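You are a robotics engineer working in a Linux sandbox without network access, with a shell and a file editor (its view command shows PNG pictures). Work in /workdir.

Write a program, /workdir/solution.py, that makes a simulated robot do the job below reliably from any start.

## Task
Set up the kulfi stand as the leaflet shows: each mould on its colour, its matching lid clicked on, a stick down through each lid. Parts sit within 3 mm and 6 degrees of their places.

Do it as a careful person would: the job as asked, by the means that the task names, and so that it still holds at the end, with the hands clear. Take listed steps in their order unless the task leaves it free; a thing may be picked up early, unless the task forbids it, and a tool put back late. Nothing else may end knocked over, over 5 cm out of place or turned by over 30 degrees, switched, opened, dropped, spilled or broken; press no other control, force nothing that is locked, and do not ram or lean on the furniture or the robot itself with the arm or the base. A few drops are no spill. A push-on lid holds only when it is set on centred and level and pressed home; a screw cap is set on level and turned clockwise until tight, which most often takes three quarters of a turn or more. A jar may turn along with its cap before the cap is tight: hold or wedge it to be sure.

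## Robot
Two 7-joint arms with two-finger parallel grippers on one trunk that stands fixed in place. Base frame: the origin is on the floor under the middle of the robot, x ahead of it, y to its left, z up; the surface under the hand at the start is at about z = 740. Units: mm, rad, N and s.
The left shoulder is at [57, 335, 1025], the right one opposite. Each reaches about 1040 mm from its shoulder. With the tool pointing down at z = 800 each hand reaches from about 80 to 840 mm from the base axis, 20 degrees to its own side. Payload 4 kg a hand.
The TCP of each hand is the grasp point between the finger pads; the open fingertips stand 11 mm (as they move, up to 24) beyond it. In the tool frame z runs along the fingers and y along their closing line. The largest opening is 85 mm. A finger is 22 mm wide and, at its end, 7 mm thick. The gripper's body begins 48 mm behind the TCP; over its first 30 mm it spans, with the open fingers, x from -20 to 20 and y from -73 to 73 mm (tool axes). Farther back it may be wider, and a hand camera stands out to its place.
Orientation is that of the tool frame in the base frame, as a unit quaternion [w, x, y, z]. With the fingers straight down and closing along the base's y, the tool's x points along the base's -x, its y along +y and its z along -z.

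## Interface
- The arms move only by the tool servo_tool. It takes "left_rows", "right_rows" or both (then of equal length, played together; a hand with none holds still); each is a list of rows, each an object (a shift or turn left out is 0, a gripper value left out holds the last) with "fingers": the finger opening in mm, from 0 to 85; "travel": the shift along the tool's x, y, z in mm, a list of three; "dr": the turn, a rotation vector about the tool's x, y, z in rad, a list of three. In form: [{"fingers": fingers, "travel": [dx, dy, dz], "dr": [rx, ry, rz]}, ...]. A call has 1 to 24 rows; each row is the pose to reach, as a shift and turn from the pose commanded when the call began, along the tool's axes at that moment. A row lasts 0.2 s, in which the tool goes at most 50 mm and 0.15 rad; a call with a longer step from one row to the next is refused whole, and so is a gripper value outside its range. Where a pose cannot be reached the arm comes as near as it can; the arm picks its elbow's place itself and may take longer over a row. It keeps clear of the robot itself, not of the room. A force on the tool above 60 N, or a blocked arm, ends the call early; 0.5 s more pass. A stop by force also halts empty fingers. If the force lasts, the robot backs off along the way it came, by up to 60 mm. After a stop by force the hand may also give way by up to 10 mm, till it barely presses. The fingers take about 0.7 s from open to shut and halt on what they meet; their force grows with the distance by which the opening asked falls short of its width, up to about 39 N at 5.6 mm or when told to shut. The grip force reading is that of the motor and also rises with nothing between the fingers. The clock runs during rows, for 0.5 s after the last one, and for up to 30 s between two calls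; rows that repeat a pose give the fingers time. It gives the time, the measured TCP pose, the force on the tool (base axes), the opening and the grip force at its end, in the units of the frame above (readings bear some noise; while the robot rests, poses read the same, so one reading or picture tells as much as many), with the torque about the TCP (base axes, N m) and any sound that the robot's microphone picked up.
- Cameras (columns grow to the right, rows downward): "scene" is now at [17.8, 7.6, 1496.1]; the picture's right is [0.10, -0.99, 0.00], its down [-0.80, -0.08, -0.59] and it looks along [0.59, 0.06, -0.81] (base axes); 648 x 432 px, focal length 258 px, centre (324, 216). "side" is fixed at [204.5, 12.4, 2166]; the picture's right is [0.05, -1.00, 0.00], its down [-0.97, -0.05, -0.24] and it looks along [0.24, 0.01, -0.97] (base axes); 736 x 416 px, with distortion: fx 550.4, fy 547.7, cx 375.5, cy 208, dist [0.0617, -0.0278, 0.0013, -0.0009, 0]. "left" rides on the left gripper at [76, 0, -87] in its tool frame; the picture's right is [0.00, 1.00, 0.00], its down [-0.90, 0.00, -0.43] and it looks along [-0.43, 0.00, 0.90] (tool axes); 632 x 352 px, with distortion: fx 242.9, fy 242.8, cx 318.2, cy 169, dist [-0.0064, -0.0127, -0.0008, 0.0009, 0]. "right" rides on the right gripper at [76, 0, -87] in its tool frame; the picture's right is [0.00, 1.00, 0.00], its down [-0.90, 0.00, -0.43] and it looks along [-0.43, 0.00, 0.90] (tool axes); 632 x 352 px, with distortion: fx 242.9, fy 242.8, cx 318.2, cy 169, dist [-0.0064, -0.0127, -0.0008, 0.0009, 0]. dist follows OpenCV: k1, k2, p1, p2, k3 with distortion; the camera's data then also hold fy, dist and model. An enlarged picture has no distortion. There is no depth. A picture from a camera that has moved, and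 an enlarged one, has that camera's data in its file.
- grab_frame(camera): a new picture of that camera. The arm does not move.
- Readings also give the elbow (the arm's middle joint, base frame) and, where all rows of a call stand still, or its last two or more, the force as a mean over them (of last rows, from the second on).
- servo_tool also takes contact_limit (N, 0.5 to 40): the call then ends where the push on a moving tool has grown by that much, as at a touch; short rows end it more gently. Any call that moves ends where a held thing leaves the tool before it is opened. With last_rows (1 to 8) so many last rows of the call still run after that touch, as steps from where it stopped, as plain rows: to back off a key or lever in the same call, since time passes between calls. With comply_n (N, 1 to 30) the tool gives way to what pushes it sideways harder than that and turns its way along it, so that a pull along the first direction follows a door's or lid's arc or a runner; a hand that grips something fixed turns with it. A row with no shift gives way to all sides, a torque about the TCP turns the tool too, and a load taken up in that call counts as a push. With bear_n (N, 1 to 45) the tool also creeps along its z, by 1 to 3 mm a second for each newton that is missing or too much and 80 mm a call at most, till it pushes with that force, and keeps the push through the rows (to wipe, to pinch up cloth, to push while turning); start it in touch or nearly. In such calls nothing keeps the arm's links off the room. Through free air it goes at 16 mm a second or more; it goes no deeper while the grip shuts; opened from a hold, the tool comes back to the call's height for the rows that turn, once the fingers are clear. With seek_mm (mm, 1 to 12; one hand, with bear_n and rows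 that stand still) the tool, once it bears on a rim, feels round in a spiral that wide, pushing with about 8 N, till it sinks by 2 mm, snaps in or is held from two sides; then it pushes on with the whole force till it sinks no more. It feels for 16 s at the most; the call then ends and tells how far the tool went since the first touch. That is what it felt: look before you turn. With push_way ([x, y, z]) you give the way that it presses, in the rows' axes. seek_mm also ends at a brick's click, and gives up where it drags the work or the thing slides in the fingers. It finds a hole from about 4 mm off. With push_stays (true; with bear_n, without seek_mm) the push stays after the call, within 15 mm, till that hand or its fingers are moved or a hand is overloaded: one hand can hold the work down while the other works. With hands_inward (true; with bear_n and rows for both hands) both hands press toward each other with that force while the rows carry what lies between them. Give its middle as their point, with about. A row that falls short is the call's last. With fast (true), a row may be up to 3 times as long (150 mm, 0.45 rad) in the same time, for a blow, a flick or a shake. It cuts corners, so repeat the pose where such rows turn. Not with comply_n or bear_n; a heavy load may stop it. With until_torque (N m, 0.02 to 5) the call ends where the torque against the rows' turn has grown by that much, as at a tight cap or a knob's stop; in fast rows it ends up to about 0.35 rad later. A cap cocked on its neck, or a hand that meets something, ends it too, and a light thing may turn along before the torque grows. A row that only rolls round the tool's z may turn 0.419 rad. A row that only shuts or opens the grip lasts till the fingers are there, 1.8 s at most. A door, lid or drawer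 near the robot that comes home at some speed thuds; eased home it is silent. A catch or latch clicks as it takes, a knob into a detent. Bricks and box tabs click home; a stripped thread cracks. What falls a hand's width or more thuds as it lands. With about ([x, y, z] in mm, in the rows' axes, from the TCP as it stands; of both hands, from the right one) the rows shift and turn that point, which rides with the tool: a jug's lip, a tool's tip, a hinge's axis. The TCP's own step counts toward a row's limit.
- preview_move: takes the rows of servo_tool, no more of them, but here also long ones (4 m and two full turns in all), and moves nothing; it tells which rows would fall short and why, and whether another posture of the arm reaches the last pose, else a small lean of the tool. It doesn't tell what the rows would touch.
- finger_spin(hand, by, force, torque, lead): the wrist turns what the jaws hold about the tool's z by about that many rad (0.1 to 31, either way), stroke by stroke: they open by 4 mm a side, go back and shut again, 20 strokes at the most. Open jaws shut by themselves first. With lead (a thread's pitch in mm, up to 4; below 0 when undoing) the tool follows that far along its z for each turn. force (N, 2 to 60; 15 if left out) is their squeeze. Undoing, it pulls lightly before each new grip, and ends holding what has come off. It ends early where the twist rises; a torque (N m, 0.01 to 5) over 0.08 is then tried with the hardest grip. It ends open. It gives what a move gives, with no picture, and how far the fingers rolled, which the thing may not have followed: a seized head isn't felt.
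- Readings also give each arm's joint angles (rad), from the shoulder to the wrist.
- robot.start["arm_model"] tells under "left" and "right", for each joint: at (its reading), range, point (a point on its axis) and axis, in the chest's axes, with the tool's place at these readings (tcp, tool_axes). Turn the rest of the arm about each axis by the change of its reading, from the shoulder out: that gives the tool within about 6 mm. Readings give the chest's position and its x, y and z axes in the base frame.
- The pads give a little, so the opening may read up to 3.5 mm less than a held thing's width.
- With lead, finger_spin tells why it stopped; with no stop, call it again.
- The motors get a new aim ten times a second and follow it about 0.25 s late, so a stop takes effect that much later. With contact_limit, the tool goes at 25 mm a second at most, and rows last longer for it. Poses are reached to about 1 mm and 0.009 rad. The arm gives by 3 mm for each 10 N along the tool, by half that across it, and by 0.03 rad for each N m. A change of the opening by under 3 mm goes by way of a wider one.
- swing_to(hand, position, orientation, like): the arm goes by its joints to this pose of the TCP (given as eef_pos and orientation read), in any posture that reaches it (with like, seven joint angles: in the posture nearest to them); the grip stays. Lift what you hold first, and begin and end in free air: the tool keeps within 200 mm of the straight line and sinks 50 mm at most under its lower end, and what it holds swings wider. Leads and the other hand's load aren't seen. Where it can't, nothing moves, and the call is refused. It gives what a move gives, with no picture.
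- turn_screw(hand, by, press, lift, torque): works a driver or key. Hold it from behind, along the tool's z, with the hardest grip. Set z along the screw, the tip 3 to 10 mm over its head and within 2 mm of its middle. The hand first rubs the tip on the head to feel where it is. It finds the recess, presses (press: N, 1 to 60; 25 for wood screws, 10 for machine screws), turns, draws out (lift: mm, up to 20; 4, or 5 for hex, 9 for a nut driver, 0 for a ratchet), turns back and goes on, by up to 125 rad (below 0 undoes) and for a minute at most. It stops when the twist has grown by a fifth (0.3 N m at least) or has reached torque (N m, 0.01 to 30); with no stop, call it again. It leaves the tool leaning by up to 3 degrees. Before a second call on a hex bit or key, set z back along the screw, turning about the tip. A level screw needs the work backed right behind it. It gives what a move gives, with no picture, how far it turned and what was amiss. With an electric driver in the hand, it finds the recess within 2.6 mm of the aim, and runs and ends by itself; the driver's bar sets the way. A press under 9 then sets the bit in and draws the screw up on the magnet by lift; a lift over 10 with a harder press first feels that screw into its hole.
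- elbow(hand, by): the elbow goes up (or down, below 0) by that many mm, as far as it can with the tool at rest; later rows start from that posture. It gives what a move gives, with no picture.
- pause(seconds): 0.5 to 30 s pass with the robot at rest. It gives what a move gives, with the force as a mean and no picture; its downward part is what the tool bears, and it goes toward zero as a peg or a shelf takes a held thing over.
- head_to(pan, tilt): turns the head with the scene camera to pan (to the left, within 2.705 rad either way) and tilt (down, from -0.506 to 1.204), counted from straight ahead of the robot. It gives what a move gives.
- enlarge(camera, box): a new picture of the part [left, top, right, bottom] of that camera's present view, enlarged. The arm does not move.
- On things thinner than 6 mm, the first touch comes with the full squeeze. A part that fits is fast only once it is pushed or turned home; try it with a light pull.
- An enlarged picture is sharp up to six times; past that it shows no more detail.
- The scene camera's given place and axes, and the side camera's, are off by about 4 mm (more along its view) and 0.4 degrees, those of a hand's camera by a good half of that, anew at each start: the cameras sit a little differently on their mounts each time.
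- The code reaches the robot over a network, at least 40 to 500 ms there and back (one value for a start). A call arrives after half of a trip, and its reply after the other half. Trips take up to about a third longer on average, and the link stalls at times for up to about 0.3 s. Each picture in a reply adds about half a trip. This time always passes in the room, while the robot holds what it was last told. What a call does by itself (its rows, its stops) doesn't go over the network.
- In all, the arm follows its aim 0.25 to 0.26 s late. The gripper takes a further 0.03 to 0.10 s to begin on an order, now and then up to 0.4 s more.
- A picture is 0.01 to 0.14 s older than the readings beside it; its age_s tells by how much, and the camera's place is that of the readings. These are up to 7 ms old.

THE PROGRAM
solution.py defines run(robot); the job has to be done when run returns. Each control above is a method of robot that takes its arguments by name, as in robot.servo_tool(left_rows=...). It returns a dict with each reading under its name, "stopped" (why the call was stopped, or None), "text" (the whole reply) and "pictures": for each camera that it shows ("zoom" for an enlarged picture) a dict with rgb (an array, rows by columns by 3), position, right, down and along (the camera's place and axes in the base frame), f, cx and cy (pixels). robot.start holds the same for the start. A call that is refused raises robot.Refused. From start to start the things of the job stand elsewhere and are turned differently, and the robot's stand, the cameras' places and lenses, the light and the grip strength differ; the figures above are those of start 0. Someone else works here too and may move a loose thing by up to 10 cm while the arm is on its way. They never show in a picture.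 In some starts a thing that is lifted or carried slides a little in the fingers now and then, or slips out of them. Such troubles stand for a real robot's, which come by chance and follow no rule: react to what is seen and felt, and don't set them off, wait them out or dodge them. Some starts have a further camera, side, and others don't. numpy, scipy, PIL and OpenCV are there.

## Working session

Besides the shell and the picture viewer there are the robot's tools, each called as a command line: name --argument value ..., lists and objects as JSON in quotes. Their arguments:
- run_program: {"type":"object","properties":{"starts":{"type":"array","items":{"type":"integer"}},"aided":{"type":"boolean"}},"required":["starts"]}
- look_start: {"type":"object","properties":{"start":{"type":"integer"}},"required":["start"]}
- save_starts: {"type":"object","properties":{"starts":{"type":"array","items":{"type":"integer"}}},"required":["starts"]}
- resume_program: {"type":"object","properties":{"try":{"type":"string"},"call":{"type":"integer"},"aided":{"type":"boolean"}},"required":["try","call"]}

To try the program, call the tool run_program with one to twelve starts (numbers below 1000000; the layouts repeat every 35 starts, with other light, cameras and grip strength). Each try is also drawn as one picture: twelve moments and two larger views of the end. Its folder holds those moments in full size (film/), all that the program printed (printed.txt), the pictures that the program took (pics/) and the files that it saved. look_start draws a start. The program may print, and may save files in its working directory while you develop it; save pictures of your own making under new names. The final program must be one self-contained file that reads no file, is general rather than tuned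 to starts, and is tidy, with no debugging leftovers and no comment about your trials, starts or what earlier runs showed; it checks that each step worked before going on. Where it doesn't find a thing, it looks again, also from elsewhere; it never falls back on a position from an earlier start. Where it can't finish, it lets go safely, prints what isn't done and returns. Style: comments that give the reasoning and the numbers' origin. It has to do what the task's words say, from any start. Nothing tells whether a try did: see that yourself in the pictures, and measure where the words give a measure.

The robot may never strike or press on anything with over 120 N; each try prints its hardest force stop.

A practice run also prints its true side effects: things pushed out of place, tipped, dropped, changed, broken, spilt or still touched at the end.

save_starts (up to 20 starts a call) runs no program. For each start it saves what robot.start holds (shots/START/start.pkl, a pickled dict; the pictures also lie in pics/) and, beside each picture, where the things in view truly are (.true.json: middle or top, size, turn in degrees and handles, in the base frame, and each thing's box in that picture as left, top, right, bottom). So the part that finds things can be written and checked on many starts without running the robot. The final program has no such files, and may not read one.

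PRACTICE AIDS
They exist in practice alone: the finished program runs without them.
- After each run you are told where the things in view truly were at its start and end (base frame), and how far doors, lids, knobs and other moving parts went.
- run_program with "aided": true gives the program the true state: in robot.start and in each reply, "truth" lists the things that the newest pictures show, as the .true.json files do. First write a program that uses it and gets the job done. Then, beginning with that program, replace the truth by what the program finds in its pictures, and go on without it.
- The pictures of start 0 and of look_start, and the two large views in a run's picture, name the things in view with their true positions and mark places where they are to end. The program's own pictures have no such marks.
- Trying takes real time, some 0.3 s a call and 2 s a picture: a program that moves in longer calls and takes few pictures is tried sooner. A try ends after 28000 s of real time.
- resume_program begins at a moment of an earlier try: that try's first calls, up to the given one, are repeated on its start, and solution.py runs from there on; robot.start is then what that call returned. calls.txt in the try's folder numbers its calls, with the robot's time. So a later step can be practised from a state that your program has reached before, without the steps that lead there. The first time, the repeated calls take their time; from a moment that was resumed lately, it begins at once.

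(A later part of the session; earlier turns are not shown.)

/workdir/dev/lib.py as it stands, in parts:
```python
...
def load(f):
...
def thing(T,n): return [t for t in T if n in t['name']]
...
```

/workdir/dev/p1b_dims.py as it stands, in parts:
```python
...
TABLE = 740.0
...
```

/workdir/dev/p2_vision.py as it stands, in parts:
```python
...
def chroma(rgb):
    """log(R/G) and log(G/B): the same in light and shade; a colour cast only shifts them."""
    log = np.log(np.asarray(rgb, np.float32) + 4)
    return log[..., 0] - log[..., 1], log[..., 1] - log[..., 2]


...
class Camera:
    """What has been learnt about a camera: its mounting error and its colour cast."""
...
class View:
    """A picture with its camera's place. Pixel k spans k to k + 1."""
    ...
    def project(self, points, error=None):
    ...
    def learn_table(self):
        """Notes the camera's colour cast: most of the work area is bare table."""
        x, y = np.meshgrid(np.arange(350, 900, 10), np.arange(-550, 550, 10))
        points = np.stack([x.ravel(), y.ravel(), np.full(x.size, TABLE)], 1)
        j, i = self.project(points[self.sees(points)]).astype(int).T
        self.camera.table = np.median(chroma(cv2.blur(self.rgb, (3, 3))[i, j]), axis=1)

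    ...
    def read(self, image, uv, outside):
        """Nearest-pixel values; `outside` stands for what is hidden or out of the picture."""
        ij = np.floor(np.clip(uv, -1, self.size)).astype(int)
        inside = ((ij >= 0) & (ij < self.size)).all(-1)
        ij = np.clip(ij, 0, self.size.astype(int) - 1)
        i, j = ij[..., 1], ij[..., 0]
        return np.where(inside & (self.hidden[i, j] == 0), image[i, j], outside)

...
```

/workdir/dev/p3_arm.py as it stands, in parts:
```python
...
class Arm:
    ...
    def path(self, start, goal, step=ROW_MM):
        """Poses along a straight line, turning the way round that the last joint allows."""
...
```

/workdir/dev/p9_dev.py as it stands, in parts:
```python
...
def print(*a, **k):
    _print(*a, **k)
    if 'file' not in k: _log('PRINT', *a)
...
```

```bash
cd /workdir; python3 - <<'E'
import pickle,json
s=pickle.load(open('shots/0/start.pkl','rb'))
print(s.keys())
for j in s['arm_model']['left'].items() if isinstance(s['arm_model']['left'],dict) else s['arm_model']['left']: print(j)
t=json.load(open([f for f in __import__('glob').glob('shots/4/pics/*scene*.true.json')][0]))
print(json.dumps(t)[:2500])
E
```

```text
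dict_keys(['stopped', 'text', 'time_s', 'left_eef_pos', 'left_orientation', 'left_wrist_force', 'left_moment', 'left_width', 'left_grasp_force', 'left_joint angles', 'left_elbow', 'right_eef_pos', 'right_orientation', 'right_wrist_force', 'right_moment', 'right_width', 'right_grasp_force', 'right_joint angles', 'right_elbow', 'chest position', 'chest axes', 'head pan, tilt', 'pictures', 'arm_model'])
('at', [-0.54803, 0.6367, -0.99414, 1.431, 0.53477, 1.36014, 2.67594])
('range', [[-3.05433, 3.05433], [-2.19911, 2.19911], [-3.05433, 3.05433], [0.03491, 2.53073], [-3.05433, 3.05433], [-2.04204, 2.04204], [-3.05433, 3.05433]])
('point', [[60.0, 330.0, -128.4], [57.2, 334.6, 0.0], [160.6, 405.2, 169.2], [265.6, 465.2, 341.5], [445.8, 368.5, 301.1], [538.3, 321.8, 278.9], [538.2, 321.6, 111.5]])
('axis', [[0.0, 0.0, -1.0], [-0.5211, 0.8535, 0.0], [0.5075, 0.3098, 0.804], [0.2911, 0.8166, -0.4984], [0.8738, -0.4391, -0.209], [0.449, 0.8935, -0.0001], [0.0, -0.0001, -1.0]])
('slides', [False, False, False, False, False, False, False])
('tcp', [538.2, 321.6, -30.6])
('tool_axes', [[-1.0, 0.0, 0.0], [0.0, 1.0, -0.0001], [0.0, -0.0001, -1.0]])
{"time_s": 0.0, "things": [{"name": "kulfi stand", "centre": [575.0, 50.0, 775.0], "size": [296.0, 90.0, 71.0], "yaw": -90.0, "tilt": 0, "foot_top_z": [740.0, 811.0], "box": [275, 200, 378, 235]}, {"name": "white mould holder", "centre": [605.0, 376.0, 754.0], "size": [292.0, 56.0, 8.0], "yaw": 14.0, "tilt": 0, "foot_top_z": [750.0, 758.0], "box": [208, 165, 232, 243]}, {"name": "orange kulfi mould", "centre": [669.0, 58.0, 782.0], "size": [44.0, 44.0, 85.0], "yaw": -142.0, "tilt": 0, "foot_top_z": [740.0, 825.0], "box": [320, 171, 335, 198]}, {"name": "bamboo stick", "centre": [518.0, 254.0, 817.0], "size": [6.0, 6.0, 135.0], "yaw": -76.0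, "tilt": 0, "foot_top_z": [750.0, 885.0], "box": [244, 197, 254, 224]}, {"name": "green kulfi mould", "centre": [405.0, -40.0, 782.0], "size": [44.0, 44.0, 85.0], "yaw": -107.0, "tilt": 0, "foot_top_z": [740.0, 825.0], "box": [349, 251, 367, 278]}, {"name": "bamboo stick", "centre": [591.0, 273.0, 817.0], "size": [6.0, 6.0, 135.0], "yaw": -76.0, "tilt": 0, "foot_top_z": [750.0, 885.0], "box": [244, 175, 253, 203]}, {"name": "pink kulfi mould", "centre": [535.0, -190.0, 792.0], "size": [44.0, 44.0, 85.0], "yaw": 125.0, "tilt": 0, "foot_top_z": [750.0, 835.0], "box": [406, 211, 426, 239]}, {"name": "bamboo stick", "centre": [665.0, 291.0, 817.0], "size": [6.0, 6.0, 135.0], "yaw": -76.0, "tilt": 0, "foot_top_z": [750.0, 885.0], "box": [244, 156, 253, 184]}, {"name": "blue kulfi mould", "centre": [411.0, -202.0, 757.0], "size": [44.0, 44.0, 85.0], "yaw": 105.0, "tilt": 83, "foot_top_z": [721.0, 793.0], "box": [411, 259, 432, 294]}, {"name": "bamboo stick", "centre": [739.0, 309.0, 817.0], "size": [6.0, 6.0, 135.0], "yaw": -76.0, "tilt": 0, "foot_top_z": [750.0, 885.0]}, {"name": "orange mould lid", "centre": [568.0, -294.0, 760.0], "size": [51.0, 51.0, 21.0], "yaw": -159.0, "tilt": 0, "foot_top_z": [750.0, 771.0], "box": [437, 220, 457, 236]}, {"name": "green mould lid", "centre": [726.0, -386.0, 750.0], "size": [51.0, 51.0, 21.0], "yaw": -138.0, "tilt": 0, "foot_top_z": [740.0, 761.0], "box": [460, 184, 478, 198]}, {"name": "pink mould lid", "centre": [478.0, -338.0, 760.0], "size": [51.0, 51.0, 21.0], "yaw": 29.0, "tilt": 0, "foot_top_z": [750.0, 771.0], "box": [458, 248, 479, 266]}, {"name": "blue mould lid", "centre": [683.0, -50.0, 750.0], "size": [51.0, 51.0, 21.0], "yaw": 3.0, "tilt": 0, "foot_top_z": [740.0, 761.0], "box": [354, 186, 370, 201]}, {"name": "kulfi parts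 board", "centre": [616.0, 332.0, 759.0], "size": [
```

look_start --start 2

```text
time_s: 0.0
left_eef_pos: [428.7, 166.6, 1072.9]
left_orientation: [0.0, 0.0, 1.0, 0.0]
left_wrist_force: [-0.7, 0.2, 0.1]
left_moment: [-0.01, 0.05, 0.02]
left_width: 85.0
left_grasp_force: 0.1
left_joint angles: [0.059, 0.257, -0.468, 1.503, 0.117, 1.408, 2.609]
left_elbow: [166.7, 328.5, 1434.2]
right_eef_pos: [506.7, -196.4, 996.5]
right_orientation: [0.0, 0.0, 1.0, 0.0]
right_wrist_force: [0.1, -0.1, 0.3]
right_moment: [0.01, 0.0, 0.04]
right_width: 85.2
right_grasp_force: 0.1
right_joint angles: [-0.236, 0.557, -0.862, 1.473, 0.428, 1.309, 2.48]
right_elbow: [272.2, -387.4, 1385.6]
chest position: [-0.1, -0.2, 1024.9]
chest axes: [[1.0, 0.0, 0.0], [0.0, 1.0, 0.0], [0.0, 0.0, 1.0]]
head pan, tilt: [-0.15, 0.974]
pictures: runs/014_start2/pics/000_scene.png, runs/014_start2/pics/000_right.png, runs/014_start2/pics/000_left.png, runs/014_start2/pics/000_side.png
```

View /workdir/runs/014_start2/pics/000_scene.png

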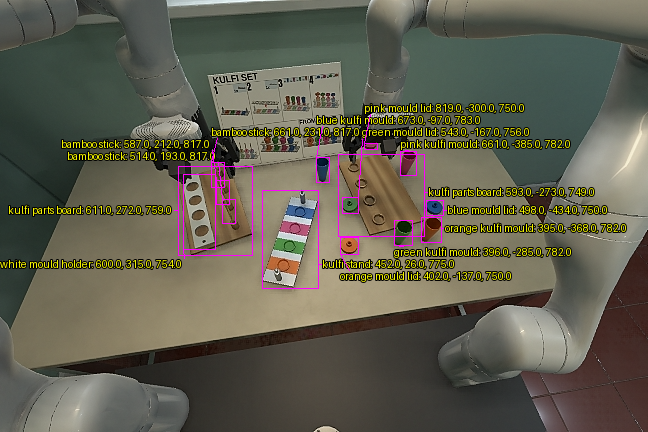

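```bash
cd /workdir/dev; cat > /tmp/te.py <<'E'
import sys; sys.path.insert(0,'/workdir/dev')
from lib import *
for k in range(0,20):
    s=pickle.load(open(f'/workdir/shots/{k}/start.pkl','rb')); v=View(s['pictures']['scene'],Camera()); v.learn_table()
    a,b=chroma(cv2.blur(v.rgb,(3,3))); m=((np.hypot(a-v.camera.table[0],b-v.camera.table[1])<.08)&(v.rgb.max(-1)>50)).astype(np.uint8)
    out=[]
    for y in(-300,0,300):
        x=np.arange(100,420,4.); P=np.stack([x,0*x+y,0*x+TABLE],1); r=v.read(m,v.project(P),0); i=np.flatnonzero(np.convolve(r,np.ones(5),'valid')==5); out.append(x[i[0]] if len(i) else None)
    y=np.arange(-1000,1000,5.); P=np.stack([0*y+380,y,0*y+TABLE],1); r=v.read(m,v.project(P),0); i=np.flatnonzero(np.convolve(r,np.ones(8),'valid')==8)
    T=json.load(open(glob.glob(f'/workdir/shots/{k}/pics/*scene*.true.json')[0]))['things']; st=thing(T,'stand')[0]
    C=np.array([t['centre'] for t in T if 'lid' in t['name'] or 'kulfi mould' in t['name']])
    print(k,out,y[i[0]],y[i[-1]+7],'stand',st['centre'][:2],st['yaw'],'parts x',C[:,0].min(),C[:,0].max(),'y',C[:,1].min(),C[:,1].max())
E
python3 /tmp/te.py; cat t10.py | head -40
```

```text
0 [np.float64(204.0), np.float64(200.0), np.float64(200.0)] -695.0 805.0 stand [451.0, 3.0] 174.0 parts x 420.0 823.0 y -367.0 51.0
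1 [np.float64(192.0), np.float64(192.0), np.float64(192.0)] -740.0 745.0 stand [575.0, 0.0] -90.0 parts x 432.0 815.0 y -418.0 81.0
2 [np.float64(200.0), np.float64(100.0), np.float64(200.0)] -1000.0 740.0 stand [452.0, 26.0] -20.0 parts x 395.0 819.0 y -434.0 -97.0
3 [np.float64(192.0), np.float64(196.0), np.float64(200.0)] -695.0 750.0 stand [575.0, 50.0] -90.0 parts x 431.0 777.0 y -384.0 64.0
4 [np.float64(192.0), np.float64(100.0), np.float64(192.0)] -685.0 795.0 stand [575.0, 50.0] -90.0 parts x 405.0 726.0 y -386.0 58.0
5 [np.float64(288.0), np.float64(284.0), np.float64(284.0)] -695.0 760.0 stand [542.0, 100.0] 4.0 parts x 508.0 869.0 y -345.0 -44.0
6 [np.float64(236.0), np.float64(236.0), np.float64(236.0)] -650.0 805.0 stand [483.0, 93.0] 8.0 parts x 449.0 768.0 y -376.0 -59.0
7 [np.float64(200.0), np.float64(200.0), np.float64(196.0)] -800.0 695.0 stand [581.0, -30.0] -12.0 parts x 396.0 759.0 y -476.0 -149.0
8 [np.float64(188.0), np.float64(128.0), np.float64(192.0)] -690.0 805.0 stand [490.0, 90.0] 172.0 parts x 413.0 823.0 y -365.0 -42.0
9 [np.float64(200.0), np.float64(204.0), np.float64(204.0)] -770.0 700.0 stand [575.0, -50.0] -90.0 parts x 460.0 784.0 y -436.0 -63.0
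10 [np.float64(196.0), np.float64(196.0), np.float64(196.0)] -585.0 580.0 stand [575.0, 150.0] -90.0 parts x 458.0 723.0 y -259.0 163.0
11 [np.float64(244.0), np.float64(240.0), np.float64(240.0)] -800.0 695.0 stand [485.0, -21.0] 174.0 parts x 498.0 849.0 y -486.0 -66.0
12 [np.float64(200.0), np.float64(100.0), np.float64(200.0)] -705.0 805.0 stand [587.0, 84.0] -172.0 parts x 387.0 686.0 y -381.0 -37.0
13 [np.float64(236.0), np.float64(236.0), np.float64(240.0)] -640.0 845.0 stand [625.0, 100.0] -90.0 parts x 456.0 815.0 y -349.0 67.0
14 [np.float64(240.0), np.float64(244.0), np.float64(244.0)] -690.0 745.0 stand [491.0, -10.0] -34.0 parts x 464.0 829.0 y -438.0 -67.0
15 [np.float64(200.0), np.float64(200.0), np.float64(196.0)] -750.0 760.0 stand [553.0, 39.0] 12.0 parts x 405.0 835.0 y -405.0 -85.0
16 [np.float64(192.0), np.float64(120.0), np.float64(188.0)] -595.0 890.0 stand [575.0, 150.0] -90.0 parts x 437.0 831.0 y -265.0 134.0
17 [np.float64(236.0), np.float64(116.0), np.float64(240.0)] -735.0 750.0 stand [625.0, 0.0] -90.0 parts x 445.0 874.0 y -433.0 14.0
18 [np.float64(188.0), np.float64(192.0), np.float64(188.0)] -735.0 700.0 stand [567.0, 20.0] 0.0 parts x 437.0 722.0 y -472.0 -71.0
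19 [np.float64(188.0), np.float64(188.0), np.float64(184.0)] -745.0 695.0 stand [575.0, 0.0] -90.0 parts x 430.0 800.0 y -380.0 -12.0
from lib import *
import time
class FakeRig:
    last={'left_orientation':[0,0,1,0],'right_orientation':[0,0,1,0],'left_eef_pos':[0,0,0],'right_eef_pos':[0,0,0]}
def truth_scene(s):
    T={}
    for f in sorted(glob.glob(f'../shots/{s}/pics/*.true.json')):
        d=json.load(open(f)); d=[v for v in d.values() if isinstance(v,list) and v and isinstance(v[0],dict)][0]
        for t in d: T[(t['name'],tuple(t['centre']))]=t
    T=list(T.values()); S=Scene()
    t=thing(T,'stand')[0]; S.stand.pose=level([*t['centre'][:2],750.7],np.radians(t['yaw']))
    for b,t in zip(S.boards,sorted(thing(T,'board'),key=lambda t:-t['centre'][1])): b.pose=level([*t['centre'][:2],750],np.radians(t['yaw']))
    S.leaflet.pose=level([S.boards[0].pose.p[0]+155,S.boards[0].pose.p[1]-270,740])
    t=thing(T,'holder')[0]; S.holder.pose=level(t['centre'],np.radians(t['yaw']))
    for c,m,l in zip(COLOURS,S.moulds,S.lids):
        t=thing(T,c+' kulfi')[0]; P=np.array(t['centre'])
        if t['tilt']>40:
            r=lying(rng.uniform(0,TAU),MOULD_SLOPE,740+MOULD_FOOT_R); m.pose=r.shifted((P-r(m.shape.middle))*[1,1,0])
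        else: m.pose=level([*P[:2],t['foot_top_z'][0]])
        t=thing(T,c+' mould lid')[0]; P=np.array(t['centre']); ax=UP
        if t['tilt']>2:
            B=S.boards[1].pose; q=B.inverse()(P); k=np.argmax(abs(q[:2])-[90,155]); out=B.R[:,k]*np.sign(q[k]); a=np.radians(t['tilt']); ax=out*np.sin(a)+UP*np.cos(a)
        l.pose=along(P-10.5*ax,ax)
        if t['tilt']<2: l.pose.p[2]=t['foot_top_z'][0]
    for k in S.sticks: k.pose=level(S.boards[0].pose([SOCKET_X,k.socket,0]))
    return S
rng=np.random.default_rng(0)
if __name__=='__main__':
  arms=[Arm(FakeRig,n) for n in('left','right')]
  for s in range(20):
    S=truth_scene(s); o=[]; t0=time.time()
    for step in S.steps:
        while any(not p.done for p in step):
            todo=[p for p in step if not p.done]; G=[plan_grip(S,arms,p) for p in todo]; G=[g for g in G if g]
            if not G: o.append('FAIL '+str([(p.name,p.pose.p) for p in todo])); break
            g=min(G,key=lambda g:g.cost-10*(g.part.pose.tilt>.8)); 
            o.append('%s%s%s %.1f/%d'%(g.arm.name[0].upper(),g.part.name[0],'*' if g.part.pose.tilt>.05 else '',g.cost,np.degrees(np.arcsin(-g.hold.axis[0]))))
            g.part.done=True; g.part.pose=S.home(g.part)
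        o.append('|')
    print(s,'%.0fs'%(time.time()-t0),' '.join(o))
```

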